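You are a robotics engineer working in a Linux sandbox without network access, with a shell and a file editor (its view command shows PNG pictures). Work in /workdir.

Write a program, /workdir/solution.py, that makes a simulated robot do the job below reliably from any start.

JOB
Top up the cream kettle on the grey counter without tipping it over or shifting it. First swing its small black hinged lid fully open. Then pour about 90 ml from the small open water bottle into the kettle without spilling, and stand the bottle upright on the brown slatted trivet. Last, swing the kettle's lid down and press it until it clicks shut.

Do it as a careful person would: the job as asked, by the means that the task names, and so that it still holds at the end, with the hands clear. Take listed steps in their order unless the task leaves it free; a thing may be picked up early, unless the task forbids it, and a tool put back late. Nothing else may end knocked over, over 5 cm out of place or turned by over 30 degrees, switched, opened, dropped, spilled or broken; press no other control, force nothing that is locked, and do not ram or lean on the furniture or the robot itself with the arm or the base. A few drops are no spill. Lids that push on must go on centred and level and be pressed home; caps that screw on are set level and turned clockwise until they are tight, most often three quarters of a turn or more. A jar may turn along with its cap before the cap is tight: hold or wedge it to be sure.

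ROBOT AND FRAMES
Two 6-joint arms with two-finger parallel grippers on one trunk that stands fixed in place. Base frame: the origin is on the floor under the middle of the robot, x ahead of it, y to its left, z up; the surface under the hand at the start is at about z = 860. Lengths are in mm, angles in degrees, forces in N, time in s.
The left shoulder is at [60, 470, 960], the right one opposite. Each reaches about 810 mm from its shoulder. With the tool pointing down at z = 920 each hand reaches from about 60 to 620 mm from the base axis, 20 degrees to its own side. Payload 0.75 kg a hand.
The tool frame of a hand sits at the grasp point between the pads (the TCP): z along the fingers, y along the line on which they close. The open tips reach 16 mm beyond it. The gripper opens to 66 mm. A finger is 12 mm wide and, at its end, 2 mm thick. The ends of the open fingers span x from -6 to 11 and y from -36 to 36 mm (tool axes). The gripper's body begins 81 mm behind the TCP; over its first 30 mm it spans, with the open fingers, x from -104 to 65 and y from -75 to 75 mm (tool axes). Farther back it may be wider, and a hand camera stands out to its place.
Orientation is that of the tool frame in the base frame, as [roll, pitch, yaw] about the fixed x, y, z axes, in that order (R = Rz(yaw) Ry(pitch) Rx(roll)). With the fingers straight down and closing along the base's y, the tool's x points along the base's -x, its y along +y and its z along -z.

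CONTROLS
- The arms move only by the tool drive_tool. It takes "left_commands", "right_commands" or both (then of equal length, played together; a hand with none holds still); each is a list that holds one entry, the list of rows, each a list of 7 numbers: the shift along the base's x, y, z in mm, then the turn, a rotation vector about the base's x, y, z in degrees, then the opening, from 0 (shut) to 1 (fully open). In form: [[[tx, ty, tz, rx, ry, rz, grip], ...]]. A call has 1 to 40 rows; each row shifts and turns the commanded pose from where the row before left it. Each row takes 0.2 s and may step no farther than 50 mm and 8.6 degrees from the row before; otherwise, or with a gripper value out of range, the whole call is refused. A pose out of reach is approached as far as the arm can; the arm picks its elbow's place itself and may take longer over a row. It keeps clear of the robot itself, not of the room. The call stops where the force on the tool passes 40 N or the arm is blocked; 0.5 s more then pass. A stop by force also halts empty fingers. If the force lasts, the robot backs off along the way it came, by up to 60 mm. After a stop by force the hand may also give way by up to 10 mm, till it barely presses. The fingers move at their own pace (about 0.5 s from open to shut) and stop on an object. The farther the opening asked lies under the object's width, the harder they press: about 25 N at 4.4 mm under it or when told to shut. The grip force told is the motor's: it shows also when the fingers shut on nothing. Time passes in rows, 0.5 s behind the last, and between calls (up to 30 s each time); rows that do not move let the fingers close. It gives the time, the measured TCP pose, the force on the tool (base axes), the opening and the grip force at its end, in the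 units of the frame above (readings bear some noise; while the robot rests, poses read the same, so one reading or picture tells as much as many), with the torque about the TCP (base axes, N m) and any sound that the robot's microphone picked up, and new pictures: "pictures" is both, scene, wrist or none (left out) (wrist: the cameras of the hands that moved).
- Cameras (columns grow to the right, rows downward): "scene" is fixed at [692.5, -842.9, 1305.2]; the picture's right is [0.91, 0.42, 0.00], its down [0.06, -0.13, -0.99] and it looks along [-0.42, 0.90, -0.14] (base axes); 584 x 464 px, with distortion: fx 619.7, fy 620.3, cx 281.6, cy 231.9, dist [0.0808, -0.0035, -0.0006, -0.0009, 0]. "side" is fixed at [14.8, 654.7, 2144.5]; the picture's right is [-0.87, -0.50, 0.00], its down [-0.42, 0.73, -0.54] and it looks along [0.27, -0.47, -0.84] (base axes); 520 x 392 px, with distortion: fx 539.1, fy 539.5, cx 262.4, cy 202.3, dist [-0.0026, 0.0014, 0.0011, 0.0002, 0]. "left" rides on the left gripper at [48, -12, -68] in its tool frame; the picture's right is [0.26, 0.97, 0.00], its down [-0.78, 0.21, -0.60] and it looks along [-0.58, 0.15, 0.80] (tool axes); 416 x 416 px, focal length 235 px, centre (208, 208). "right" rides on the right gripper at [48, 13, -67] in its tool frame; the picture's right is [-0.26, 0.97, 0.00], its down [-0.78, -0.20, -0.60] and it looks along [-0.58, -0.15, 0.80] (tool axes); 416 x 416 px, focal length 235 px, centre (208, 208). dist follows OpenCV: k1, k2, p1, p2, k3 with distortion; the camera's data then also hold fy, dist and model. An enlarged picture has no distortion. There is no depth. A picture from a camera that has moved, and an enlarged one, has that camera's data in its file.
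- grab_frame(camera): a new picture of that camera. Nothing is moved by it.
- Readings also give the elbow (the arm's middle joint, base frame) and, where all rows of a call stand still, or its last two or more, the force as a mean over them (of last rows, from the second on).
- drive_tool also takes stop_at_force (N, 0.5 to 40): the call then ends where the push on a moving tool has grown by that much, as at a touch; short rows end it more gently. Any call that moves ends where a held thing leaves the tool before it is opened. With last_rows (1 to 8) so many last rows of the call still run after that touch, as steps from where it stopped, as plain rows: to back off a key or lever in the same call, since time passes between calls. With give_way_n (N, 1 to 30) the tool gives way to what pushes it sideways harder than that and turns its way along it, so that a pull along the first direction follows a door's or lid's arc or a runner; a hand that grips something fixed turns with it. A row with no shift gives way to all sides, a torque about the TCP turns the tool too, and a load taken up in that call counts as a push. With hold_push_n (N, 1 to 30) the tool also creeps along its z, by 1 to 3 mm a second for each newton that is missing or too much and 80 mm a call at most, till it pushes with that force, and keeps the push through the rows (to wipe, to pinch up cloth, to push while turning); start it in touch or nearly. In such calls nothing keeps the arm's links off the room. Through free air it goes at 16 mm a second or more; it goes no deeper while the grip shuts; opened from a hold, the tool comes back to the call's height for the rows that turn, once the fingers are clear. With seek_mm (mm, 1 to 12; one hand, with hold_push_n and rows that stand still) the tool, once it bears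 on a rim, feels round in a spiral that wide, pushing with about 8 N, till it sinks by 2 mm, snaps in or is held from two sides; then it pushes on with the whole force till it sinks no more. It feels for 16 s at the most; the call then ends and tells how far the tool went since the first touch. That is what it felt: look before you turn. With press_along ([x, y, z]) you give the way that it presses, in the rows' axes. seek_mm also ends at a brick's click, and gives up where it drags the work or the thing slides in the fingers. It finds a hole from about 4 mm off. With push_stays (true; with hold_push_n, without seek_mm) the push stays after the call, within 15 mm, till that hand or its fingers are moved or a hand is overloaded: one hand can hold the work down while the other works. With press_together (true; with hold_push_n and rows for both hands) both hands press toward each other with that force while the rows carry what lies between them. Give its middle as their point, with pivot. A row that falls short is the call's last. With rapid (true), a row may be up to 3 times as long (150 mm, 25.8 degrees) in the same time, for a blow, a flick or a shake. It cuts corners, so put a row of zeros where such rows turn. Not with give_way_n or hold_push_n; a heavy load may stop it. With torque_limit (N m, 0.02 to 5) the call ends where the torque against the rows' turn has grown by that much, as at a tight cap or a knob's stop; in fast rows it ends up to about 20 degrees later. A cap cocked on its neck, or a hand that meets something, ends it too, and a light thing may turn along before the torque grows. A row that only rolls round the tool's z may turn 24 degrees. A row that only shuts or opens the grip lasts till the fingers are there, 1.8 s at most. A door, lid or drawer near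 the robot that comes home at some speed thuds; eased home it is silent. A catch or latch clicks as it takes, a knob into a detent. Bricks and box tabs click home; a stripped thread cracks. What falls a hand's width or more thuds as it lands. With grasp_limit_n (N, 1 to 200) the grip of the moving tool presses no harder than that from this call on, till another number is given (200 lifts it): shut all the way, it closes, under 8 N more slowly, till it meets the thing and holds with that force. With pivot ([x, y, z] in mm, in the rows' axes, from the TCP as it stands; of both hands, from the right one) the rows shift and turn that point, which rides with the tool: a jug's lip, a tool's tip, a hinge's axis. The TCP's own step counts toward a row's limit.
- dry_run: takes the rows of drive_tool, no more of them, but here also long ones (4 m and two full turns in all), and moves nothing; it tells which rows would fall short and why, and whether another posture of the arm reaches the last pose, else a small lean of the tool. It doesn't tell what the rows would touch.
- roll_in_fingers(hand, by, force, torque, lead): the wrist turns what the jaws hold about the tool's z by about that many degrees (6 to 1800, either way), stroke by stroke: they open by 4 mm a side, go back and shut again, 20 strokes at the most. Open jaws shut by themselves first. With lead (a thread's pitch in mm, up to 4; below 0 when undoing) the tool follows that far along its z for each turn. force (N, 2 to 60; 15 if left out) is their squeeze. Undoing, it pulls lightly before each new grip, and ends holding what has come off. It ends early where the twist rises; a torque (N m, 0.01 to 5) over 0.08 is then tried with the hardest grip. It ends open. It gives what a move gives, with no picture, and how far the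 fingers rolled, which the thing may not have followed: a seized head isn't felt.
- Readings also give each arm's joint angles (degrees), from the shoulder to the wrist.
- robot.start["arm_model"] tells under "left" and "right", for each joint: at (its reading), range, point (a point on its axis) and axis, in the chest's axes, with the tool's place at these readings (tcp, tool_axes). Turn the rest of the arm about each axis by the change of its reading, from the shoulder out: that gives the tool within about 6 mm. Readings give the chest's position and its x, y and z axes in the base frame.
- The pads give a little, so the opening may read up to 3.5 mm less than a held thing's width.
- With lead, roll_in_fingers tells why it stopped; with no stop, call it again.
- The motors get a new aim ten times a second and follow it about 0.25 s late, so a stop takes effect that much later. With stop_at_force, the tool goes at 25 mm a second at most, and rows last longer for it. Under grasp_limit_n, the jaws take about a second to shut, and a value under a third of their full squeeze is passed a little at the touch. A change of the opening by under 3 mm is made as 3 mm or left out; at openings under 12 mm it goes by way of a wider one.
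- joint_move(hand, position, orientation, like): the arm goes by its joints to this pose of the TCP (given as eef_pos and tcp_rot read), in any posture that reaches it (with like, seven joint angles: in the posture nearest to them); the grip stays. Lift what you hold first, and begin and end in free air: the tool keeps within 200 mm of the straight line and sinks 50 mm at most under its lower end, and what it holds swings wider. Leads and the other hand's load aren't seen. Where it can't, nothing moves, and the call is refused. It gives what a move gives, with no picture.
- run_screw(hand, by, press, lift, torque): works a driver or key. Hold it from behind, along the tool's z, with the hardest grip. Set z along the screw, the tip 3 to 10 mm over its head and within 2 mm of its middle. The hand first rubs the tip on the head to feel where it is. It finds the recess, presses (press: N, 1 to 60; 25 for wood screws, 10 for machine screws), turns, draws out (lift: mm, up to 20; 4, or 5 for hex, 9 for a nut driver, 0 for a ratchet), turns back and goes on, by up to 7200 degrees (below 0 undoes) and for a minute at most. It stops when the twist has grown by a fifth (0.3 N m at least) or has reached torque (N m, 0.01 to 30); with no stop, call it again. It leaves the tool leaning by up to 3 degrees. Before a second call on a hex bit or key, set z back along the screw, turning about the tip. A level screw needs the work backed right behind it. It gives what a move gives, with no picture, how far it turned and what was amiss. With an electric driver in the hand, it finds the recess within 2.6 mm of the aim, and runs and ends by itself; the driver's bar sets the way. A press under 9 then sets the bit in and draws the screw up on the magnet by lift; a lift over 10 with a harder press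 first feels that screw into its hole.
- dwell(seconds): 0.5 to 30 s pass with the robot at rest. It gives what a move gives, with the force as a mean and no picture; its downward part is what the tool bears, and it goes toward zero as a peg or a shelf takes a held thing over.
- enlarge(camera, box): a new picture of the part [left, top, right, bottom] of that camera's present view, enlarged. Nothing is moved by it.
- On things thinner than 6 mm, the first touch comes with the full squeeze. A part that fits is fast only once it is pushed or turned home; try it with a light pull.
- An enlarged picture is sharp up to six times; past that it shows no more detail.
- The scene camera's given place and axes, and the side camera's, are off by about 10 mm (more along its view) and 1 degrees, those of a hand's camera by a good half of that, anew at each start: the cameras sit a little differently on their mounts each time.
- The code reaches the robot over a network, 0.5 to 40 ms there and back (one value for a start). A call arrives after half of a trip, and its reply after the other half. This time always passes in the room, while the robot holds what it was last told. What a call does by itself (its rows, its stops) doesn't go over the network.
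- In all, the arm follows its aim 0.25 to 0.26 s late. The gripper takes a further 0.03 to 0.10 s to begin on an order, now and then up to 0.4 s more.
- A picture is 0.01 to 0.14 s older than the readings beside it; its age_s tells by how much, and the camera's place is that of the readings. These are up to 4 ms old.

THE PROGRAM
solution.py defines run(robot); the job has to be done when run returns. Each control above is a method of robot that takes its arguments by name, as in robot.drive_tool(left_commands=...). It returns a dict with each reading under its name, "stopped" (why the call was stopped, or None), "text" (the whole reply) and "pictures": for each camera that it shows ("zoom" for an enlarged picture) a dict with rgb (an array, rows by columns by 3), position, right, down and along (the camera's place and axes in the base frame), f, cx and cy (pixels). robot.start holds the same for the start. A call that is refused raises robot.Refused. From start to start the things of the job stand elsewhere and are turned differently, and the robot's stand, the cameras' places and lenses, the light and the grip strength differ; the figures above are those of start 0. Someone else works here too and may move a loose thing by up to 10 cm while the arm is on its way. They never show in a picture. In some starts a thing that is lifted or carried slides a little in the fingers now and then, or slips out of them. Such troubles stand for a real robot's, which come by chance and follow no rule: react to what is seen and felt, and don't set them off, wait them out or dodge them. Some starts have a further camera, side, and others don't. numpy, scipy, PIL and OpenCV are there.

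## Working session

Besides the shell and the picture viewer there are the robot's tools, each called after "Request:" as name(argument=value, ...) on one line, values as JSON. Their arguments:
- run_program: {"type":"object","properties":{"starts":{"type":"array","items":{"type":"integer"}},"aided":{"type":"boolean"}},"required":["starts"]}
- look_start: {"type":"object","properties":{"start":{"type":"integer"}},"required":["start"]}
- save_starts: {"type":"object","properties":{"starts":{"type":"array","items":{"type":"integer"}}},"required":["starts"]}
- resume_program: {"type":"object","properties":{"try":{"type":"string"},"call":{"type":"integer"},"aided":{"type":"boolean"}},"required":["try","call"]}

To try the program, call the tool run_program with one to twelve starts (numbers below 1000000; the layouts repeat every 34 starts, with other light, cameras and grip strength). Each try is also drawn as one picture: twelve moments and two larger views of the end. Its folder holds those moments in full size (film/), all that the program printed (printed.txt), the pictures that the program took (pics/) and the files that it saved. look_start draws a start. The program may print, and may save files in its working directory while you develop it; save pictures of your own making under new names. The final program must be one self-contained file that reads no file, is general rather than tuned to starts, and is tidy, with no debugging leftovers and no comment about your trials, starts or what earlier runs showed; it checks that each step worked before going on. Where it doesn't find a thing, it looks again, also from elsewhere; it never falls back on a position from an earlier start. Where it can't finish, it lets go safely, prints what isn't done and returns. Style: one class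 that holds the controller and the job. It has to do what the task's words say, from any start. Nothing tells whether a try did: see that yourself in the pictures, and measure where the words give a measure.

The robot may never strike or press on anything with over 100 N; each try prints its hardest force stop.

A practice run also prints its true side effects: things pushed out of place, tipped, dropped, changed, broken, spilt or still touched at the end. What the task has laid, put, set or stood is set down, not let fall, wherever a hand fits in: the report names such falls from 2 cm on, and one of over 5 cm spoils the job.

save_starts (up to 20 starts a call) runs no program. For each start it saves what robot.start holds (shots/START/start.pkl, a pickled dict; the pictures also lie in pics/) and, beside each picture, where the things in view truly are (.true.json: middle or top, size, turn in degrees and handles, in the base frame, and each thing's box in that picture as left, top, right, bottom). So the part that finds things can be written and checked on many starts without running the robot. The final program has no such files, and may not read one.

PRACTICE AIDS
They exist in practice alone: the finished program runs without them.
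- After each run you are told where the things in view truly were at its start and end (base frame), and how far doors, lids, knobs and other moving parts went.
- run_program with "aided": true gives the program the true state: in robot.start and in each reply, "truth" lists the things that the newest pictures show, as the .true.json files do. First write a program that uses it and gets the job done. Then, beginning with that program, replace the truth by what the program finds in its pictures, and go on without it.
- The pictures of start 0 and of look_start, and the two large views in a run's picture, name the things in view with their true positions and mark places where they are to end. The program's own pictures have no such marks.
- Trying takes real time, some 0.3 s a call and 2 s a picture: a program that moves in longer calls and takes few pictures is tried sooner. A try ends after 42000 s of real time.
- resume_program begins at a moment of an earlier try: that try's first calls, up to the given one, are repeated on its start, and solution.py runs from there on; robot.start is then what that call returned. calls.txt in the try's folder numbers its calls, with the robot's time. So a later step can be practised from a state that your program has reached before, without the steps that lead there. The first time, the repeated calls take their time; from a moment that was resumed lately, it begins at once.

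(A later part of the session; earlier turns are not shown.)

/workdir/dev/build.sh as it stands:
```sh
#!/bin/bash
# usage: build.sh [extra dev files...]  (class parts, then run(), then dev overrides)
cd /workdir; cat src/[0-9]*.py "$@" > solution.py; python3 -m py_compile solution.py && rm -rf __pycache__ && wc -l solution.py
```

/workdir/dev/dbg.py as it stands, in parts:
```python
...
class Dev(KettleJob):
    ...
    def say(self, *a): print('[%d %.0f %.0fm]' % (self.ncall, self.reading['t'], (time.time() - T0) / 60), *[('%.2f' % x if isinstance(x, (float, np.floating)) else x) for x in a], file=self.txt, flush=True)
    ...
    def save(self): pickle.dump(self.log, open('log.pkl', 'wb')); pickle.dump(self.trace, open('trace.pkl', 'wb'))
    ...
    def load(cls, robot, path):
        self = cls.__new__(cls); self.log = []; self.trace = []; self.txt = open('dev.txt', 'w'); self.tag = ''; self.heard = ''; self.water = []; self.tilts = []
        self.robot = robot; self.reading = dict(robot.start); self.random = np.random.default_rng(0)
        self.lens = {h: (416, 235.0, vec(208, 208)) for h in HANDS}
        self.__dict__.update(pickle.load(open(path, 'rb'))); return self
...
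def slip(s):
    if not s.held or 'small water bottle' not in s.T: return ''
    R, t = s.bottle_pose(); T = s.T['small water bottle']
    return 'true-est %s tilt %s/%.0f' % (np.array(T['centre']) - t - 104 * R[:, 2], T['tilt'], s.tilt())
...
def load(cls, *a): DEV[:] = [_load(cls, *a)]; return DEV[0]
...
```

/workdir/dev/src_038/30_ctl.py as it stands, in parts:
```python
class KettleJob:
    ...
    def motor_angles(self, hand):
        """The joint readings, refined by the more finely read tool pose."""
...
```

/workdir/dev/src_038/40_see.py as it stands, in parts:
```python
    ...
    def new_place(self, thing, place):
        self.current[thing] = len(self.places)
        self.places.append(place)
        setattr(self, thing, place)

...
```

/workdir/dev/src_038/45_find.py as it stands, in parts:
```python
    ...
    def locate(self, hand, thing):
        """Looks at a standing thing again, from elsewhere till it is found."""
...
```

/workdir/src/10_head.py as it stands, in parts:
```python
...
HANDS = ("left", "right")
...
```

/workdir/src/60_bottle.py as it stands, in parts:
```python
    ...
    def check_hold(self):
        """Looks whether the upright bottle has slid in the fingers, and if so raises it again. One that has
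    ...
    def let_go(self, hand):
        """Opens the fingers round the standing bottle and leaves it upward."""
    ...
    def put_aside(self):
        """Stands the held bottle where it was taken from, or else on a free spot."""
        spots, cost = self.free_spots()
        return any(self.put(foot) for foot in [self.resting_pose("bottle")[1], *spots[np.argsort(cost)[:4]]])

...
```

```bash
cd /workdir && cat src/20_shapes.py; sed -n 1,70p src/30_ctl.py
```

```text
# ---------------------------------------------------------------- outline models
# Each model takes the camera's place in the thing's frame and returns outline points, their
# outward normals, the kind of each edge and whether it can be seen from there.

def ring(radius, z, angle):
    return np.stack(np.broadcast_arrays(radius * np.cos(angle), radius * np.sin(angle), z), -1)


def crease(P, tangent, outward, eye, kind, seen=True):
    N = unit(np.cross(tangent, P - eye))
    return P, N * np.where(dot(N, outward) < 0, -1, 1)[:, None], np.full(len(P), kind), np.ones(len(P), bool) & seen


def hoop(radius, z, slope, eye, kind, upward, angles, facing=0.1):
    """The near side of a level circle on a turned surface whose radius grows by slope with height."""
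    P = ring(radius, z, angles)
    seen = dot(unit(ring(1, -slope, angles)), unit(eye - P)) > facing
    return crease(P, ring(1, 0, angles + np.pi / 2), upward * ring(slope, 1, angles), eye, kind, seen)


def flanks(radius, z, slope, eye, kind):
    """Both side contours of a turned surface."""
    cosine = (radius + slope * (eye[2] - z)) / max(math.hypot(eye[0], eye[1]), 1e-6)
    half = np.arccos(np.clip(cosine, -1, 1))
    angles = math.atan2(eye[1], eye[0]) + np.r_[half, -half]
    radius, z, slope, cosine = (np.tile(a, 2) for a in np.broadcast_arrays(radius, z, slope, cosine))
    return ring(radius, z, angles), unit(ring(1, -slope, angles)), np.full(len(z), kind), np.abs(cosine) < 0.95


def tube(centre, radius, thickness, angles, eye, kind):
    """The outer contour of a level ring with a rounded edge."""
    C = centre + ring(radius, 0, angles)
    across = np.cross(ring(1, 0, angles + np.pi / 2), unit(C - eye))
    N = unit(across) * np.where(dot(across, ring(1, 0, angles)) < 0, -1, 1)[:, None]
    return C + thickness * N, N, np.full(len(C), kind), np.linalg.norm(across, axis=1) > 0.2


def around(count):
    return np.arange(count) * 2 * np.pi / count


def joined(parts):
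    return [np.concatenate(column) for column in zip(*parts)]


def finger_outline(eye):
    """The edges of the open fingers (tool frame)."""
    parts, y = [], FULL_OPENING / 2
    for side in (1, -1):
        k, m, n = np.linspace(2, 45, 18), np.linspace(2, 36, 18), np.linspace(-1, 6.3, 8)
        lines = ((np.c_[-2.27 - 0.339 * k, side * (y + 0.088 * k), 16.66 - k], vec(-1, 0, 0)),
                 (np.c_[7.56 + 0.211 * m, side * (y + 2.12 + 0.407 * m), 16.66 - m], vec(1, side, 0)),
                 (np.c_[n, side * y + 0 * n, 16.66 + 0 * n], UP))
        parts += [crease(P, np.gradient(P, axis=0), outward, eye, DARK) for P, outward in lines]
    return joined(parts)


def kettle_radius(z):
    s = (z - 14.6) / 179.7
    return 79.5 - 20.2 * s + 3.1 * s * (1 - s)


def handle_curve():
    def corner(a, b, c, count):
        s = np.linspace(0, 1, count, endpoint=False)[:, None]
        return (1 - s) ** 2 * a + 2 * s * (1 - s) * b + s ** 2 * c
    a, b, c, d = vec(66, 0, 174.8), vec(120.8, 0, 179.6), vec(128.6, 0, 44.8), vec(82, 0, 33.3)
    b0, b1, c0, c1 = b - 35.2 * unit(b - a), b + 35.2 * unit(c - b), c - 29.4 * unit(c - b), c + 29.4 * unit(d - c)
    return np.vstack([np.linspace(a, b0, 4, endpoint=False), corner(b0, b, b1, 9),
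                      np.linspace(b1, c0, 9, endpoint=False), corner(c0, c, c1, 8), np.linspace(c1, d, 3)])


def knob_outline(eye):
    """The part of the knob's contour that doesn't lie before the equally dark lid."""
    P, N, kind, _ = tube(KNOB, 8.0, 3.6, around(20), eye, DARK)
    behind = P + (P - eye) * ((P[:, 2] - 201) / np.maximum(eye[2] - P[:, 2], 1))[:, None]
    return P, N, kind, (np.hypot(behind[:, 0], behind[:, 1]) > 64) & (N[:, 2] > -0.6) & (unit(eye - KNOB)[2] > -0.2)


def lid_outline(eye, angle):
    """The lid's edge and its knob, at this angle (kettle frame)."""
    R, t = lid_pose(angle)
    eye = R.T @ (eye - t)
    angles = np.radians(np.linspace(-137, 137, 70 if np.linalg.norm(eye - KNOB) < 200 else 46))
    P, N, kind, seen = tube(194.9 * UP, 56.0, 3.0, angles, eye, DARK)
    view = unit(eye - P)
    far = (dot(view, ring(1, 0, angles)) < 0.25 * view[:, 2]) | ((angle > 20) & (P[:, 0] < 35))
    edge = P, N, kind, seen & far & (np.abs(view[:, 2]) > 0.24) & (P[:, 0] < 55)
    P = np.linspace((LID_FRONT, -32, 197.6), (LID_FRONT, 32, 197.6), 10)
    front = crease(P, vec(0, 1, 0), vec(-1, 0, 0), eye, DARK, np.abs(unit(eye - P)[:, 2]) > 0.5)
    P, N, kind, seen = joined([edge, front, knob_outline(eye)])
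    return P @ R.T + t, N @ R.T, kind, seen


def kettle_fittings(eye):
    """The outlines of the handle and of the water gauge."""
    C = handle_curve()
    across = np.cross(unit(np.gradient(C, axis=0)), unit(C - eye))
    parts = [(C + 10.9 * N, N, np.full(len(C), DARK), np.linalg.norm(across, axis=1) > 0.5)
             for N in (unit(across), -unit(across))]
    z, gauge = np.linspace(37, 136, 12), math.radians(-102.2)
    for side, end in ((1, 142.6), (-1, 31.0)):
        angles = gauge + side * 12.2 / kettle_radius(z)
        P = ring(kettle_radius(z), z, angles)
        parts.append(crease(P, np.gradient(P, axis=0), side * ring(1, 0, angles + np.pi / 2), eye, DARK,
                            dot(unit(ring(1, 0.1, angles)), unit(eye - P)) > 0.3))
        parts.append(hoop(kettle_radius(end), end, -0.1, eye, DARK, side,
                          gauge + vec(-8, 0, 8) / kettle_radius(end), 0.3))
    return parts


def kettle_outline(eye, lid=0.0, fittings=True):
    """lid is the lid's angle, or None to leave the lid out."""
    z = np.linspace(24, 164, 24)
    rim = np.radians(np.linspace(-125, 125, 44)) if fittings else around(60)
    parts = [flanks(kettle_radius(z), z, kettle_radius(z + 0.5) - kettle_radius(z - 0.5), eye, LIGHT),
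             hoop(79.5, 13.1, -0.08, eye, LIGHT, -1, around(60), 0.05),
             hoop(79.3, -0.2, 0.0, eye, DARK, -1, around(60), 0.05),
             hoop(59.2, 192.6, -0.1, eye, LIGHT, 1, rim, 0.05)]
    parts += kettle_fittings(eye) if fittings else []
    parts += [] if lid is None else [lid_outline(eye, lid)]
    P, N, kind, seen = joined(parts)
    sight = P[:, None] + unit(eye - P)[:, None] * np.linspace(8, 260, 22)[:, None]
    inside = (np.abs(sight[..., 2] - 100) < 100) & (np.hypot(sight[..., 0], sight[..., 1]) < 76.5 - 0.1 * sight[..., 2])
    if fittings:
        inside |= (np.linalg.norm(sight - (-58, 0, 178), axis=-1) < 24) & (P[:, 2:] < 170)
    if lid is not None:
        inside |= (lid_distance(sight, lid, knob=False) < 1) & (P[:, 2:] < RIM_Z)
    return P, N, kind, seen & ~inside.any(1)


def bottle_outline(eye):
    z = np.linspace(130, 154, 8)
    radius = partial(np.interp, xp=BOTTLE_Z, fp=BOTTLE_R)
    parts = [hoop(*LABEL, 0, eye, ORANGE, -1, around(48)), hoop(31.0, 126.9, 0, eye, ORANGE, 1, around(48)),
             hoop(24.9, 155.4, -0.4, eye, ORANGE, -1, around(36)), hoop(23.2, 159.4, -0.4, eye, ORANGE, 1, around(36)),
             flanks(31.4, np.linspace(118, 125.5, 6), 0.0, eye, ORANGE),
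             flanks(radius(z), z, (radius(z + 2) - radius(z - 2)) / 4, eye, DARK),
             hoop(29.0, -0.3, 0, eye, LINE, -1, around(36), 0.25), tube(191.9 * UP, 15.4, 1.3, around(24), eye, ORANGE)]
    return joined(parts)


def trivet_pattern(yaw, pixel):
    """The trivet from above, its frame and slats as ones; rows go along x."""
    steps = np.arange(-120, 120.1, 1.0)
    P = np.stack(grid(steps, steps, [0]), -1) @ turn(2, yaw)
    edge = trivet_distance(P)
    pattern = (edge < 0) & ((edge > -6) | (np.abs(P[:, 1] % 34 - 17) < 8))
    size = int(240 / pixel) + 1
    return cv2.resize(pattern.reshape(len(steps), -1).astype(np.float32), (size, size), interpolation=cv2.INTER_AREA)


# ---------------------------------------------------------------- pictures
# A view is a dict: a picture with its lens data, feature images, the camera's pose and a mask of the fingers.

def feature_images(rgb):
    smooth = cv2.GaussianBlur(np.asarray(rgb, np.float32), (0, 0), 0.7)
    grey = smooth.mean(2)
    return [grey, -grey, 2.0 * (smooth[..., 0] - smooth[..., 2]), 2.5 * (cv2.GaussianBlur(grey, (0, 0), 2.0) - grey)]


def sample(image, uv):
    flat = (np.reshape(uv, (-1, 2)) - 0.5).astype(np.float32)
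    padded = np.pad(flat, ((0, -len(flat) % 1024), (0, 0))).reshape(-1, 1024, 2)
    values = cv2.remap(image, padded, None, cv2.INTER_LINEAR, borderMode=cv2.BORDER_REPLICATE)
    return values.reshape((-1,) + image.shape[2:])[:len(flat)].reshape(np.shape(uv)[:-1] + image.shape[2:])


def pixels(view, X):
    """Pixel positions of points given in the camera's frame."""
    return X[..., :2] / np.maximum(X[..., 2:], 1.0) * view["f"] + view["centre"]


def to_camera(view, P):
    return (P - view["eye"]) @ view["axes"]


def in_picture(view, uv):
    """Whether these pixels lie in the picture and are not covered by the fingers."""
    height, width = view["free"].shape
    return ((uv > 3) & (uv < (width - 3, height - 3))).all(-1) & (sample(view["free"], uv) > 0.5)


def outline_in_view(view, model, R, t):
    """The visible outline of a model at pose R, t in the camera's frame: points, pixels, normals, kinds."""
    P, N, kind, seen = model(-R.T @ t)
    X = P @ R.T + t
    uv = pixels(view, X)
    seen = seen & (X[:, 2] > 15) & in_picture(view, uv)
    return X[seen], uv[seen], unit((N @ R.T)[seen, :2]), kind[seen]


def edge_strength(images, uv, normal, kind, width):
    """Contrast across edges at uv (points by trials by 2), positive where it is of the expected kind."""
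    strength = np.zeros(uv.shape[:2], np.float32)
    for k in np.unique(kind):
        at, step = uv[kind == k], width * normal[kind == k, None]
        strength[kind == k] = (sample(images[k], at) if k == LINE else
                               sample(images[k], at - step) - sample(images[k], at + step))
    return strength


def outline_scores(view, model, R, t, shifts, width):
    """How well an outline lies on edges of about this width (pixels), for each shift in the camera's frame."""
    X, _, normal, kind = outline_in_view(view, model, R, t)
    if len(X) < 20:
        return np.zeros(len(shifts))
    width = round(max(width, 1.0))
    if width not in view["blurred"]:
        view["blurred"][width] = [cv2.GaussianBlur(image, (0, 0), 0.6 * width) for image in view["images"]]
    uv = pixels(view, X[:, None] + shifts)
    strength = edge_strength(view["blurred"][width], uv, normal, kind, width) * in_picture(view, uv)
    return np.tanh(strength / 25).sum(0) / math.sqrt(len(X))


def fit_outline(view, model, R, t, reaches, middle, slack=(4.0, 30.0)):
    """Fits a model's pose in the camera's frame to the edges within each of the reaches (pixels) in turn.

    slack is how far the first pose may be off (degrees, mm). The result holds the pose, its
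    information matrix (turn about middle in radians, then shift) and the share of edges that match.
    """
    first_R, first_middle = R, R @ middle + t
    prior = np.diag(np.repeat([math.radians(slack[0]), slack[1]], 3) ** -2.0)
    for reach in reaches:
        X, uv, normal, kind = outline_in_view(view, model, R, t)
        if len(X) < 20:
            return None
        offsets = np.arange(-reach - 0.5, reach + 0.6, 0.5)
        strength = edge_strength(view["images"], uv[:, None] + offsets[:, None] * normal[:, None], normal, kind, 1.0)
        inner = strength[:, 1:-1]
        peaks = (inner >= strength[:, :-2]) & (inner > strength[:, 2:]) & (inner > 3)
        merit = peaks * np.sqrt(np.abs(inner)) * np.exp(-0.5 * (offsets[1:-1] / reach) ** 2)
        best, rows = merit.argmax(1) + 1, np.arange(len(X))
        before, peak, after = (strength[rows, best + k] for k in (-1, 0, 1))
        trust = peaks.any(1) * np.clip(peak / 15, 0, 1)
        gap = offsets[best] + np.clip(0.25 * (before - after) / np.minimum(before - 2 * peak + after, -1e-6), -1, 1)
        centre = R @ middle + t
        pull = view["f"] / X[:, 2:] * np.c_[normal, -dot(normal, X[:, :2] / X[:, 2:])]
        J = np.c_[np.cross(X - centre, pull), pull]
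        drift = np.r_[np.radians(to_rotvec(R @ first_R.T)), centre - first_middle]
        step, scale = np.zeros(6), max(0.5, reach / 4)
        for _ in range(5):
            weight = trust / (1 + ((gap - J @ step) / scale) ** 2) ** 2 / (2 * scale) ** 2
            information = J.T @ (J * weight[:, None])
            step = np.linalg.solve(information + prior, J.T @ (weight * gap) - prior @ drift)
        R = from_rotvec(np.degrees(step[:3])) @ R
        t = centre + step[3:] - R @ middle
    matched = trust * (np.abs(gap - J @ step) < 2.2 * scale)
    return {"R": R, "t": t, "middle": middle, "information": information,
            "quality": float(matched.mean()), "support": float(matched.sum())}


def best_fit(fits):
    return max(fits, key=lambda fit: fit["support"] * fit["quality"], default=None)


def lid_in_view(view, R, t):
    """The score and angle of the lid's best match, for a kettle at pose R, t in the camera's frame."""
    results = []
    for angle in np.r_[np.arange(-2, 5, 0.25), np.arange(76, 87, 1.0)]:
        X, uv, normal, kind = outline_in_view(view, partial(lid_outline, angle=angle), R, t)
        strength = edge_strength(view["images"], uv[:, None], normal, kind, 1.0) if len(X) else np.zeros(1)
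        results.append((np.tanh(strength / 30).sum() / max(len(X), 12), angle))
    return max(results)


def slide_in_view(view, R, t, slides):
    """The score of the best of these slides down from the pose R, t in the camera's frame, and that slide.
    The holding hand's camera sees all of the label's lower edge from below, the far half through the wall."""
    rgb = cv2.GaussianBlur(np.asarray(view["rgb"], np.float32), (0, 0), 1.2) + 7
    dark, orange = -np.log(rgb.mean(2)) / 0.4, np.log(rgb[..., 0] / rgb[..., 2]) / 0.2
    slide, depth = grid(slides, np.arange(-12, 13, 2))
    edge = ring(*LABEL, around(72))
    facing = dot(ring(1, 0, around(72)), unit(-R.T @ t - edge))
    X = (edge + np.c_[depth - 2, 0 * depth, -slide][:, None]) @ R.T + t
    uv = pixels(view, X)
    normal = unit(np.gradient(uv, axis=1)[..., ::-1] * (1, -1))
    normal *= np.sign(dot(normal, pixels(view, X + R[:, 2]) - uv))[..., None]
    seen, scores = in_picture(view, uv), -0.004 * np.abs(depth)
    for image, half in ((dark, facing < -0.25), (orange, facing < -0.25), (orange, facing > 0.25)):
        contrast = np.tanh(sample(image, uv + 3 * normal) - sample(image, uv - 3 * normal))
        scores += (contrast * seen * half).sum(1) / np.maximum((seen * half).sum(1), 12) / 3
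    return scores.max(), slide[scores.argmax()]


def level_scores(view, R, t):
    """How plainly the rim of a water surface shows at each of LEVELS, for a bottle at pose R, t in the
    camera's frame. Refraction adds other arcs, so the near and the far half of the rim both count."""
    smooth = cv2.GaussianBlur(np.sqrt(np.asarray(view["rgb"], np.float32).mean(2) + 10), (0, 0), 0.9)
    gy, gx = np.gradient(smooth)
    tensor = cv2.GaussianBlur(np.dstack([gx * gx, gx * gy, gy * gy]), (0, 0), 1.0)
    up = view["axes"][2]
    across = unit(np.cross(up, t))
    halves = []
    for side in (1, -1):
        angles = np.radians(np.linspace(18, 162, 50))[:, None]
        rim = WATER_RADIUS * (np.cos(angles) * across + side * np.sin(angles) * np.cross(up, across))
        uv = pixels(view, t + LEVELS[:, None, None] * R[:, 2] + rim)
        u, v = np.moveaxis(unit(np.gradient(uv, axis=1)), -1, 0)
        xx, xy, yy = np.moveaxis(sample(tensor, uv), -1, 0)
        aligned = ((xx - yy) * (v * v - u * u) - 4 * xy * u * v) / (xx + yy + 2 * np.median(xx + yy) + 0.002)
        halves.append((aligned * in_picture(view, uv)).mean(1))
    return np.mean(halves, 0) + np.min(halves, 0)


def agreed_level(profiles):
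    """The water level that the views' scores agree on, or None while it isn't plain."""
    if len(profiles) < 3:
        return None
    profiles = np.array(profiles)
    total = maximum_filter1d(profiles, 7, axis=1).mean(0)
    near = np.abs(LEVELS - LEVELS[total.argmax()]) < 2.6
    heights, peaks = profiles[:, near].max(1), LEVELS[near][profiles[:, near].argmax(1)]
    rival = total[np.abs(LEVELS - LEVELS[total.argmax()]) > 4].max()
    if (heights > 0.3).sum() < 2 or total.max() < rival + 0.36 / len(profiles):
        return None
    return float(np.average(peaks, weights=np.maximum(heights, 0) ** 2))


class KettleJob:
    """The controller for both arms, and the job."""

    def __init__(self, robot):
        self.robot = robot
        self.reading = dict(robot.start)
        self.random = np.random.default_rng(0)
        self.shoulder, self.command, self.mount, self.lens = {}, {}, {}, {}
        for hand in HANDS:
            self.shoulder[hand] = np.add(robot.start["chest position"], robot.start["arm_model"][hand]["point"][1])
            self.command[hand] = self.motor_angles(hand)
            p, R = self.read_pose(hand)
            picture = robot.start["pictures"][hand]
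            axes = Rotation.from_matrix(np.c_[picture["right"], picture["down"], picture["along"]]).as_matrix()
            self.mount[hand] = (R.T @ axes, R.T @ (picture["position"] - p))
            self.lens[hand] = (len(picture["rgb"]), picture["f"], vec(picture["cx"], picture["cy"]))
        self.home = dict(self.command)
        self.opening = {hand: FULL_OPENING for hand in HANDS}
        self.lag_trim = {hand: np.zeros((2, 6)) for hand in HANDS}
        self.calibration = {hand: np.zeros(14) for hand in HANDS}
        self.sightings, self.places, self.current = [], [], {}
        self.visited = {hand: [] for hand in HANDS}
        self.kettle = self.bottle = self.trivet = None      # x, y and yaw on the counter
        self.lid = 0.0                                      # its angle; None while that is in doubt
        self.held = None                                    # hand, and the bottle's pose in its tool frame
        self.water = []                                     # millilitres in the bottle, at each measuring
        self.tilts = []                                     # of the bottle, at each helping
        self.overview = None                                # the latest view of the counter
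        self.heard = ""

    # ------------------------------------------------------------ readings

    def call(self, name, **arguments):
        """Calls a control and notes its readings. A move or a rest that is broken off counts as stopped."""
        try:
            reply = getattr(self.robot, name)(**arguments)
        except self.robot.Refused as refusal:
            if name not in ("drive_tool", "dwell"):
                raise
            reply = dict(self.robot.dwell(seconds=0.5), stopped=str(refusal))
        self.reading.update(reply)
        self.heard += " ".join(line for line in reply["text"].splitlines() if line.startswith("heard"))
        return reply

    def read_pose(self, hand):
        R = Rotation.from_euler("xyz", self.reading[hand + "_tcp_rot"], degrees=True).as_matrix()
        return np.array(self.reading[hand + "_eef_pos"], float), R

    def motor_angles(self, hand):
        """The joint readings, refined by the more finely read tool pose."""
        q = np.delete(self.reading[hand + "_joint angles"], 2) * JOINT_SIGN[hand]
        p, R = self.read_pose(hand)
        trial_p, trial_R = forward(self.shoulder[hand], q + np.vstack([np.zeros(6), 0.1 * np.eye(6)]))[:2]
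        error = np.c_[(p - trial_p) / 0.3, to_rotvec(R @ transpose(trial_R)) / 0.1]
        J = (error[0] - error[1:]).T / 0.1
        return q + np.linalg.solve(J.T @ J + np.eye(6) / 0.1 ** 2, J.T @ error[0])

    def payload(self, hand):
        return 0.17 if self.held and self.held[0] == hand else 0.0

    def joint_error(self, hand, q):
        """True joint angles less the motors' readings: fixed offsets, and yield under load."""
        values = self.calibration[hand]
        return values[:6] + np.r_[0, values[6:11]] * gravity_load(q, self.payload(hand))

    def angles(self, hand):
        q = self.motor_angles(hand)
        return q + self.joint_error(hand, q)
```

```bash
cd /workdir && for s in 417 412 86; do echo "=== $s"; grep "measure_lid\|pinch_lid\|hook_lid\|plan_lever\|pinch_knob\|close_in" runs/040_start$s/dev.txt | cut -c1-170; done; echo; grep -v " rec \|level view\|lid view" runs/040_start86/dev.txt | sed -n 18,60p | cut -c1-170
```

```text
=== 417
[53 80 3m] plan_lever right 30
[59 86 3m] close_in [0.8 0.7 0.2]
[65 93 3m] pinch_knob F [-0.4, -1.6, 7.8] T [-0.06, 0.19, 0.04] op 16.3 gf 27.7
[80 110 4m] measure_lid 2.73 TRUE lid 2.9 kshift [-4.1  1.7  5. ] tilt 0
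[88 119 4m] close_in [0.1 0.1 0.6]
[92 125 5m] pinch_knob F [-2.3, 0.3, 3.9] T [-0.21, -0.44, -0.34] op 22.8 gf 27.0
[97 136 5m] pinch_lid right F [-10.9, 2.3, 1.2] T [-0.01, 0.03, -0.1] op 65.9 gf 0.0
[106 146 5m] measure_lid 82.00 TRUE lid 81.9 kshift [-5.1  1.7  5. ] tilt 0
[133 182 7m] close_in [ 0.4  0.  -0.7]
[288 400 67m] close_in [ 0.1  0.1 -0.6]
[339 460 70m] close_in [0.  1.4 1.4]
[343 466 70m] pinch_knob F [9.3, -0.7, 0.1] T [0.2, -0.15, 0.15] op 23.0 gf 27.2
[350 479 70m] pinch_lid right F [2.0, 2.2, -7.7] T [-0.04, -0.23, -0.26] op 65.7 gf 0.1
[353 481 70m] measure_lid -1.00 TRUE lid -0.0 kshift [-6.1  2.7  5. ] tilt 0
=== 412
[60 89 3m] plan_lever right -120
[66 96 3m] close_in [-0.9  0.1  0.6]
[71 102 4m] pinch_knob F [-0.5, 1.1, 3.1] T [0.34, -0.14, 0.21] op 20.4 gf 31.0
[86 118 4m] measure_lid 2.44 TRUE lid 2.9 kshift [ 1. -1.  0.] tilt 0
[97 128 5m] close_in [-0.3 -0.5  0.1]
[101 134 5m] pinch_knob F [-3.2, -0.7, 4.2] T [-0.07, 0.07, -0.06] op 22.9 gf 31.7
[106 146 5m] pinch_lid right F [6.1, 7.8, -3.8] T [0.01, -0.11, 0.26] op 65.7 gf 0.1
[111 152 6m] measure_lid 82.00 TRUE lid 81.8 kshift [ 0.5 -2.9 -2. ] tilt 0
[132 178 6m] close_in [ 0.4 -0.3  0.1]
[270 372 54m] close_in [ 0.8 -0.4  1. ]
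[276 379 54m] pinch_knob F [-9.9, -11.6, -0.1] T [-0.1, 0.01, 0.22] op 22.7 gf 31.1
[285 394 55m] pinch_lid right F [0.8, 0.5, -9.1] T [0.09, -0.35, 0.17] op 65.7 gf 0.1
[289 399 55m] measure_lid -0.50 TRUE lid -0.0 kshift [ 1.5 -4.9 -2. ] tilt 0
=== 86
[59 84 3m] plan_lever right -35
[71 96 4m] close_in [ 1.1 -0.5 -0.1]
[76 102 4m] pinch_knob F [-2.0, -1.3, 5.6] T [0.47, 0.15, -0.14] op 15.6 gf 32.8
[89 116 4m] measure_lid 2.58 TRUE lid 2.9 kshift [-2.  0. -2.] tilt 0
[98 126 5m] close_in [-2.6  1.1  1.4]
[102 132 5m] pinch_knob F [-8.9, 9.6, 0.3] T [0.21, 0.06, -0.12] op 22.4 gf 33.2
[107 146 5m] pinch_lid left F [19.4, -10.1, -1.4] T [0.24, 0.09, 0.33] op 65.7 gf 0.0
[113 152 6m] measure_lid 83.09 TRUE lid 81.8 kshift [-4.  -0.9 -4. ] tilt 0
[144 191 7m] close_in [ 0.2 -0.2  0.6]
[312 423 58m] close_in [0.3 0.2 0.3]
[317 429 58m] pinch_knob F [-19.5, 11.7, -0.2] T [0.16, 0.22, 0.26] op 22.4 gf 33.3
[325 445 59m] pinch_lid left F [19.5, -15.5, 0.9] T [0.15, 0.32, -0.22] op 65.7 gf 0.0
[329 449 59m] measure_lid -1.00 TRUE lid -0.0 kshift [-5.5 -2.  -3. ] tilt 0

[181 250 24m] pour_helping 92.91 92.91 az -79 side -100
[192 260 25m] measure_water True [142.4  84.9] true-est [-0.4  0.  -5.5] tilt 1/1
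[216 301 40m] pour_helping 94.87 94.87 az -80 side -100
[224 307 40m] measure_water True [142.4  84.9  61.9] true-est [-1.2 -0.  -6. ] tilt 1/1
[252 354 53m] pour_helping 95.19 95.19 az -80 side -100
[261 362 54m] measure_water True [142.4  84.9  61.9  56.1] true-est [-0.8 -0.2 -6. ] tilt 1/1
[270 376 55m]   slide view 0.78 5.80 at tilt 0
[272 377 55m] check_hold SLID to 100.00 true-est [-1.6 -0.9  0.1] tilt 1/0
[276 380 56m] search_trivet 0.75 [ -5.  -3. 181.]
[290 395 57m] lower foot above 2.4 F [-0.3, 3.1, 8.8] T [0.05, -0.27, -0.17] op 52.8 gf 17.8
[293 401 57m] put [403.2 260.4   0. ]
[299 408 57m] search_trivet 0.66 [ -8.   6. 181.]
[303 415 58m] top_up POURED 86.24 [397.0, 262.0, 972.0] [405.0, 265.0, 864.0]
[303 415 58m] STORED t 415.10
[305 417 58m] REFUSED joint_move it found no way there; nothing moved
[312 423 58m] close_in [0.3 0.2 0.3]
[317 429 58m] pinch_knob F [-19.5, 11.7, -0.2] T [0.16, 0.22, 0.26] op 22.4 gf 33.3
[321 439 59m] TEXT heard: click
[325 445 59m] pinch_lid left F [19.5, -15.5, 0.9] T [0.15, 0.32, -0.22] op 65.7 gf 0.0
[329 449 59m] measure_lid -1.00 TRUE lid -0.0 kshift [-5.5 -2.  -3. ] tilt 0
```

```bash
cd /workdir && ls runs | tail -30; for r in 038 039 040; do echo "=== $r"; ls runs/${r}_start86 2>/dev/null | tr '\n' ' '; echo; grep -v " rec \|level view\|lid view" runs/${r}_start86/dev.txt | sed -n 10,32p | cut -c1-170; done; for f in dev/x8.py dev/x13.py; do echo "--- $f"; cat $f; done
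```

```text
032_start277
032_start283
033_start283
034_start277
034_start283
034_start54
034_start64
035_start277
036_start237
036_start276
036_start277
036_start283
036_start52
036_start54
037_start277
037_start283
037_start54
037_start64
038_start283
038_start52
038_start54
038_start86
039_start228
039_start86
040_start409
040_start410
040_start412
040_start415
040_start417
040_start86
=== 038
calls.txt dev.txt film film.png log.pkl pics printed.txt solution.py trace.pkl 
[99 128 4m] pinch_knob F [-4.9, 4.7, 3.1] T [0.52, 0.29, 0.04] op 22.8 gf 32.7
[101 132 5m] WORKED mid TRUE lid 45.1 kshift [-0.5 -1.  -1. ] tilt 0
[103 137 5m] WORKED end TRUE lid 82.0 kshift [-1.5  1.  -1. ] tilt 1
[104 137 5m] WORKED before leaving TRUE lid 82.0 kshift [-1.5  1.  -1. ] tilt 1
[108 143 5m] pinch_lid left F [21.1, -10.6, -2.0] T [0.2, 0.13, 0.3] op 65.7 gf 0.1
[114 149 5m] measure_lid 81.56 TRUE lid 81.9 kshift [-1.5  0.  -1. ] tilt 0
[129 168 6m] measure_water True [142.4] 
[129 168 6m] plan_leg 0 1 None
[140 182 6m] close_in [ 0.4 -0.1  0.6]
[154 198 7m]   slide view 0.89 25.35 at tilt 0
[155 200 7m] STOP drive_tool stopped in row 4 (left hand): the held thing left the tool; the commanded pose is now the 
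[156 204 7m] check_hold SLID to 158.75 true-est [  8.1 -12.3  -3.9] tilt 1/3
[156 204 7m] pick True ('left', 0) F [0.5, -1.7, -12.7] T [-0.25, -0.2, 0.02] op 42.2 gf 17.2
[169 221 8m] put [422.5  58.1   0. ]
[169 221 8m] do_leg FAILED
[175 228 8m] search_trivet 0.83 [ -5.   9. 181.]
[175 228 8m] plan_leg 3 1 [427.9  49.4 860. ]
[189 248 9m] close_in [-0.2 -0.8  0.8]
[201 263 10m] pick True ('right', 0) F [2.6, 2.7, -10.2] T [-0.02, -0.06, 0.08] op 53.2 gf 19.3
[229 311 19m] pour_helping 92.91 92.91 az -89 side 100
[237 317 19m] measure_water True [142.4  93.5] true-est [-1.3 -2.4 -0.6] tilt 1/0
[259 353 25m] pour_helping 95.52 95.52 az -89 side 100
[267 359 25m] measure_water True [142.4  93.5  55.6] true-est [-0.  -8.2 -1.1] tilt 3/0
=== 039
calls.txt dev.txt film film.png log.pkl pics printed.txt solution.py state118.pkl state337.pkl state59.pkl trace.pkl 
[104 133 4m] pinch_knob F [-4.8, 6.1, 1.2] T [0.02, 0.22, -0.19] op 22.4 gf 33.0
[109 147 5m] pinch_lid left F [20.4, -10.0, -1.7] T [0.09, 0.1, 0.22] op 65.7 gf 0.0
[115 153 5m] measure_lid 85.00 TRUE lid 81.9 kshift [-2.5 -2.  -3. ] tilt 0
[118 160 5m] STORED t 160.00
[130 173 5m] measure_water True [142.4] 
[130 173 5m] plan_leg 0 1 None
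[142 187 6m] close_in [0.3 0.1 0.4]
[155 201 6m] pick True ('left', 0) F [0.6, 1.0, -12.8] T [-0.22, -0.32, -0.06] op 53.6 gf 17.5
[156 203 7m] STOP drive_tool stopped in row 6 (left hand): the held thing left the tool; the commanded pose is now the 
[156 203 7m] note_slide SLID 76.85 F [4.5, -5.1, 2.4] T [0.15, -0.06, -0.08] op 35.7 gf 19.0
[157 208 7m] check_hold SLID to 170.36 true-est [-7.1  4.2 -6.4] tilt 1/2
[167 227 8m] STOP drive_tool stopped in row 8 (left hand): the held thing left the tool; the commanded pose is now the 
[167 227 8m] note_slide SLID 19.64 F [1.4, -1.5, 0.5] T [0.08, 0.07, 0.01] op 20.5 gf 19.3
[168 229 8m] STOP drive_tool stopped in row 5 (left hand): the held thing left the tool; the commanded pose is now the 
[177 240 8m] search_trivet 0.84 [  1.   6. 181.]
[177 240 8m] plan_leg 0 1 None
[179 243 8m] REFUSED joint_move it found no way there; nothing moved
[193 256 8m] close_in [0.  0.3 0.8]
[207 272 9m] pick True ('left', 0) F [0.1, 1.6, -12.1] T [-0.27, -0.3, -0.05] op 54.0 gf 17.4
[230 311 15m] pour_helping 92.91 92.91 az -80 side -100
[238 316 16m] measure_water True [142.4  82.3] true-est [-2.9 -2.4 -0.3] tilt 1/1
[258 352 21m] pour_helping 94.67 94.67 az -79 side -100
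[267 360 22m] measure_water True [142.4  82.3  57.1] true-est [-2.   1.3 -3.6] tilt 1/0
=== 040
calls.txt dev.txt film film.png log.pkl pics printed.txt solution.py state116.pkl state303.pkl state59.pkl trace.pkl 
[102 132 5m] pinch_knob F [-8.9, 9.6, 0.3] T [0.21, 0.06, -0.12] op 22.4 gf 33.2
[107 146 5m] pinch_lid left F [19.4, -10.1, -1.4] T [0.24, 0.09, 0.33] op 65.7 gf 0.0
[113 152 6m] measure_lid 83.09 TRUE lid 81.8 kshift [-4.  -0.9 -4. ] tilt 0
[116 157 6m] STORED t 157.30
[129 174 6m] measure_water True [142.4] 
[129 174 6m] plan_leg 0 1 None
[144 191 7m] close_in [ 0.2 -0.2  0.6]
[155 204 8m] pick True ('left', 0) F [-1.2, -1.2, -12.8] T [-0.26, -0.29, -0.01] op 53.6 gf 17.0
[181 250 24m] pour_helping 92.91 92.91 az -79 side -100
[192 260 25m] measure_water True [142.4  84.9] true-est [-0.4  0.  -5.5] tilt 1/1
[216 301 40m] pour_helping 94.87 94.87 az -80 side -100
[224 307 40m] measure_water True [142.4  84.9  61.9] true-est [-1.2 -0.  -6. ] tilt 1/1
[252 354 53m] pour_helping 95.19 95.19 az -80 side -100
[261 362 54m] measure_water True [142.4  84.9  61.9  56.1] true-est [-0.8 -0.2 -6. ] tilt 1/1
[270 376 55m]   slide view 0.78 5.80 at tilt 0
[272 377 55m] check_hold SLID to 100.00 true-est [-1.6 -0.9  0.1] tilt 1/0
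[276 380 56m] search_trivet 0.75 [ -5.  -3. 181.]
[290 395 57m] lower foot above 2.4 F [-0.3, 3.1, 8.8] T [0.05, -0.27, -0.17] op 52.8 gf 17.8
[293 401 57m] put [403.2 260.4   0. ]
[299 408 57m] search_trivet 0.66 [ -8.   6. 181.]
[303 415 58m] top_up POURED 86.24 [397.0, 262.0, 972.0] [405.0, 265.0, 864.0]
[303 415 58m] STORED t 415.10
[305 417 58m] REFUSED joint_move it found no way there; nothing moved
--- dev/x8.py
def run(robot):
    global GRIP_HEIGHT
    d = Dev(robot)
    try:
        d.survey()
        for GRIP_HEIGHT, pitch in ((96, 0), (108, 8), (122, 18), (96, 18), (140, 0), (96, 8)):
            foot = d.standing(d.bottle)[1]
            if not d.pick('left', pitch): d.locate('left', 'bottle'); continue
            d.tag = 'own %d %d' % (GRIP_HEIGHT, pitch); d.snapshot('left'); d.say(slip(d))
            R, t = d.bottle_pose()
            d.carry(t + 25 * UP, heading(R[:, 0]) - 25)
            d.tag = 'own %d %d' % (GRIP_HEIGHT, pitch); d.snapshot('left'); d.say(slip(d))
            d.put(foot)
    except Exception: d.say(traceback.format_exc()[-900:]); print('CRASH')
    finally: d.save()
--- dev/x13.py
class Lid(Dev):
    offset = vec(0, 0, 0); hooking = False; split = False
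    def close_lid(self): pass
    def close_in(self, hand, thing, *a):
        s = super().close_in(hand, thing, *a)
        return s if s is None or not self.hooking else s + self.standing(self.kettle)[0] @ self.offset
    def hook_lid(self, *a):
        self.hooking = True
        try: return super().hook_lid(*a)
        finally: self.hooking = False
    def note(self, hand, q, name):
        self.call('grab_frame', camera=hand)
        R, t = self.standing(self.kettle); p, A = self.pose(hand); pe, Ae = forward(self.shoulder[hand], q)[:2]
        self.say('WORKED', name, 'off', self.offset, 'err', (p - pe) @ R, self.truth())
    def work_along(self, hand, path, speed):
        if not self.hooking: return super().work_along(hand, path, speed)
        cuts = [0] + ([15, 20] if self.lid < 40 else [5, 10]) * self.split + [len(path)]
        for a, b in zip(cuts, cuts[1:]):
            super().work_along(hand, path[a:b], speed); self.note(hand, path[b - 1], '%s %d' % ('open' if self.lid < 40 else 'shut', b))
    def cycle(self, end):
        hand = self.swing_lid(end, []); self.call('grab_frame', camera=hand); self.say('AFTER', self.truth())
        self.lid = LID_OPEN if self.T['kettle lid']['now'] > 60 else LID_AJAR
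    def top_up(self):
        self.water = [90, 0]
        for off, split in (((0, 0, 0), 1), ((0, 0, 3), 0), ((0, 0, -3), 1), ((-3, 3, 2), 0), ((3, -3, 2), 0), ((0, 0, 5), 0)):
            self.offset = vec(*off); self.split = split
            if self.lid > 40: self.cycle(LID_AJAR - 1)
            self.cycle(LID_OPEN + 1)
def _w(self):
    self.say('WITHDRAW', traceback.format_exc()[-900:]); KettleJob.withdraw(self)
Dev.withdraw = _w
def run(robot):
    d = Lid(robot)
    try: d.run()
    except Exception: d.say(traceback.format_exc()[-900:]); print('CRASH')
    finally: d.save()
```

```bash
cd /workdir && sed -n 150,160p runs/039_start86/calls.txt | cut -c1-200; python3 - <<'E'
import pickle, numpy as np
np.set_printoptions(suppress=True, precision=1, linewidth=160)
L=pickle.load(open('runs/039_start86/log.pkl','rb'))
for e in L:
    if 140<e['n']<170: print(e['n'], e['t'], e['bottle'], None if e['held'] is None else (e['held'][0], e['held'][2]), e['op'])
T=pickle.load(open('runs/039_start86/trace.pkl','rb'))
for e in T:
    if 150<e['n']<160: print(e['n'], e['t'], e['pose'][0], e['op'], e['stopped'] and e['stopped'][:60])
E
cat dev/x12.py | head -30
```

```text
150 195.6 s drive_tool
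151 197.3 s drive_tool
152 198.8 s drive_tool
153 201.2 s drive_tool
154 201.2 s grab_frame
155 201.2 s grab_frame
156 203.3 s drive_tool
157 208.0 s drive_tool
158 210.5 s drive_tool
159 212.4 s joint_move
160 214.3 s joint_move
142 187.3 [422.1  61.5   0. ] None 65.7
154 201.2 [422.2  61.4   0. ] ('left', array([96.1,  0. , -7. ])) 53.6
155 201.2 [422.2  61.4   0. ] ('left', array([96.1,  0. , -7. ])) 53.6
162 216.2 [422.2  61.4   0. ] ('left', array([173. ,   0.1,  -7. ])) 66.1
151 197.3 [425.9  56.4 957.6] 65.7 None
152 198.8 [426.3  57.  956.6] 53.6 None
153 201.2 [426.6  56.2 992.8] 53.6 None
156 203.3 [ 423.3    4.2 1037.2] 35.7 stopped in row 6 (left hand): the held thing left the tool; 
157 208.0 [ 421.5    5.4 1128.5] 33.4 None
158 210.5 [ 403.5  -82.1 1191.8] 33.4 None
class Lid(Dev):
    def top_up(self): self.water = [90, 0]
    def close_lid(self): pass
    def hook_lid(self, hand, tips, axes, hold, branch):
        self.hooking = (hand, hold); self.store()
        try: return super().hook_lid(hand, tips, axes, hold, branch)
        finally: self.hooking = None
    def work_along(self, hand, path, speed):
        n = len(self.trace)
        super().work_along(hand, path, speed)
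        self.call('grab_frame', camera='scene'); self.call('grab_frame', camera=hand)
        R, t = self.standing(self.kettle); p, A = self.pose(hand); pe, Ae = forward(self.shoulder[hand], path[-1])[:2]
        self.say('WORKED', 'end err (kettle frame)', (p - pe) @ R, 'rot', to_rotvec(A @ Ae.T) @ R, self.truth())
def _w(self):
    self.say('WITHDRAW', traceback.format_exc()[-900:]); KettleJob.withdraw(self)
Dev.withdraw = _w
def run(robot):
    d = Lid(robot)
    try: d.run()
    except Exception: d.say(traceback.format_exc()[-900:]); print('CRASH')
    finally: d.save()
```

```bash
cd /workdir && cat > dev/x15.py <<'E'
def run(robot):
    d = Dev.load(robot, '/workdir/runs/039_start86/state118.pkl')
    e = [e for e in pickle.load(open('/workdir/runs/039_start86/log.pkl', 'rb')) if e['n'] == 155][0]
    d.ncall = 156; d.held = e['held']; d.water = [142.4]; d.new_place('bottle', e['bottle'])
    d.opening['left'] = 0
    d.command = {h: d.motor_angles(h) for h in HANDS}
    try:
        try:
            d.check_hold(); d.say('no Slipped', slip(d))
            d.put_aside()
        except Slipped:
            d.say('Slipped', slip(d)); d.let_go('left')
        d.say('true bottle', d.T['small water bottle']['centre'], d.T['small water bottle']['tilt'])
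        d.locate('left', 'bottle')
        d.say('true bottle', d.T['small water bottle']['centre'], d.T['small water bottle']['tilt'])
    except Exception: d.say(traceback.format_exc()[-900:]); print('CRASH')
    finally: d.save()
E
dev/build.sh dev/dbg.py dev/x15.py
```

```text
2182 solution.py
```

Request:
resume_program(try="039_start86", call=156, aided=true)

```text
start 86: the program ran to its end; ended at 218 s after 10 calls; force stops 0; side effects: none; picture: runs/041_start86/film.png
truly, at the start (base frame, mm): kettle lid middle [562.0, -55.0, 1059.0], turned to -0.0 degrees (shut 0.0, open 82.0); small water bottle middle [421.0, 60.0, 964.0], turned 141.0 degrees; kettle middle [563.0, -27.0, 958.0], turned 90.0 degrees; metal trivet middle [405.0, 265.0, 864.0], turned -33.0 degrees; paper cup middle [410.0, 550.0, 890.0], turned 0.0 degrees; plastic beaker middle [550.0, 685.0, 1145.0], turned 5.0 degrees; tall water bottle middle [550.0, 685.0, 1006.0], turned -10.0 degrees; washing machine start button middle [309.0, 467.0, 760.0], slid to -0.0 (shut 0.0, open 2.0); washing machine power button middle [309.0, 572.0, 760.0], slid to -0.0 (shut 0.0, open 2.0); coffee cup middle [576.0, -610.0, 888.0], turned -110.0 degrees; left hot plate heat dial middle [653.0, -435.0, 903.0], turned to 210.0 degrees (shut 210.0, open 0.0); coffee pot middle [539.0, -772.0, 918.0], turned -110.0 degrees
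truly, at the end (base frame, mm): kettle lid middle [563.0, -7.0, 1116.0], turned to 81.9 degrees (shut 0.0, open 82.0); small water bottle middle [421.0, 16.0, 964.0], turned 133.0 degrees; kettle middle [562.0, -29.0, 958.0], turned 87.0 degrees; metal trivet middle [405.0, 265.0, 864.0], turned -33.0 degrees; bottle cap middle [600.0, 280.0, 867.0], turned 0.0 degrees; standing mirror middle [796.0, 173.0, 1084.0], turned -92.0 degrees; kettle switch middle [660.0, -10.0, 882.0], turned to 0.0 degrees (shut 0.0, open 14.0); tea tin lid middle [825.0, 0.0, 979.0], turned -90.0 degrees; tea tin middle [825.0, 0.0, 921.0], turned -90.0 degrees; coffee cup middle [576.0, -610.0, 888.0], turned -110.0 degrees; paper cup middle [410.0, 550.0, 890.0], turned 0.0 degrees; left hot plate heat dial middle [653.0, -435.0, 903.0], turned to 210.0 degrees (shut 210.0, open 0.0)
truly, parts that move: kettle lid turns from 0 (shut) to 82 (open) degrees: -0 at the start, -0 to 82 on the way, 81.9 at the end; washing machine start button slides from 0 (shut) to 2 (open) mm: -0 at the start, -0 to -0 on the way, -0 at the end; washing machine power button slides from 0 (shut) to 2 (open) mm: -0 at the start, -0 to -0 on the way, -0 at the end; left hot plate heat dial turns from 210 (shut) to 0 (open) degrees: 210 at the start, 210 to 210 on the way, 210 at the end; kettle switch turns from 0 (shut) to 14 (open) degrees: -0 at the start, -0 to -0 on the way, 0 at the end; near wall cupboard door turns from 0 (shut) to 100 (open) degrees: 0 at the start, 0 to 0 on the way, 0 at the end
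```

```bash
cd /workdir && cat runs/041_start86/dev.txt | cut -c1-200; tail -12 runs/041_start86/calls.txt
```

```text
[160 210 6m] lower foot above 9.1 F [-5.9, 5.3, 1.0] T [-0.32, -0.08, 0.01] op 33.8 gf 18.7
[160 210 6m] stand_down True grip 170 [426.    7.2 869.1]
[160 210 6m] Slipped true-est [-5.2  5.3 -5. ] tilt 0/2
[163 215 6m] true bottle [421.0, 16.0, 964.0] 0
[166 218 6m]  rec l b q0.82/115 mis 1 pre [-4.  9. -1.] ('err', array([ 0.5, -0.3,  0. ])) 
[166 218 6m] true bottle [421.0, 16.0, 964.0] 0
155 201.2 s grab_frame
156 203.3 s drive_tool
157 205.6 s drive_tool
158 207.0 s drive_tool
159 208.1 s drive_tool
160 210.4 s drive_tool
161 211.2 s drive_tool
162 212.5 s drive_tool
163 214.9 s drive_tool
164 216.7 s joint_move
165 218.4 s joint_move
166 218.4 s grab_frame
```

```bash
cd /workdir && sed -i 's/# the latest view of the counter/# the first view that showed the trivet/' src/30_ctl.py && dev/build.sh && awk 'length>120{print FILENAME": "FNR": "length}' solution.py; python3 - <<'E'
import ast, re, collections
src=open('/workdir/solution.py').read()
tree=ast.parse(src)
words=collections.Counter(re.findall(r'[A-Za-z_][A-Za-z_0-9]*',src))
for n in ast.walk(tree):
    if isinstance(n,(ast.FunctionDef,ast.ClassDef)) and words[n.name]<2: print('unused def',n.name)
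    if isinstance(n,(ast.Import,ast.ImportFrom)):
        for a in n.names:
            if words[(a.asname or a.name)]<2: print('unused import',a.name)
for n in tree.body:
    if isinstance(n,ast.Assign):
        for t in ast.walk(n.targets[0]):
            if isinstance(t,ast.Name) and words[t.id]<2: print('unused const',t.id)
for f in ast.walk(tree):
    if isinstance(f,ast.FunctionDef):
        st={n.id for n in ast.walk(f) if isinstance(n,ast.Name) and isinstance(n.ctx,ast.Store)}|{a.arg for a in f.args.args}
        ld={n.id for n in ast.walk(f) if isinstance(n,ast.Name) and isinstance(n.ctx,ast.Load)}
        u=st-ld-{'_','self'}
        if u: print(f.name,'unused',u)
for kw in ('truth','open(','pickle','TODO','debug','trial ','start 0'):
    for i,l in enumerate(src.splitlines(),1):
        if kw in l: print(kw,i,l.strip()[:100])
E
grep -n "print(" solution.py
```

```text
2050 solution.py
unused def __init__
2044:                print(f"Stopped: {trouble}. Not done: {'; '.join(name for _, name in steps[index:])}.")
2046:        print(f"Done: about {POUR_ML - self.missing():.0f} ml poured, bottle on the trivet, lid shut.")
```

```bash
cd /workdir && cp solution.py dev/solution_042.py && rm -rf dev/src_042 && cp -r src dev/src_042
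```

```text
(no output)
```

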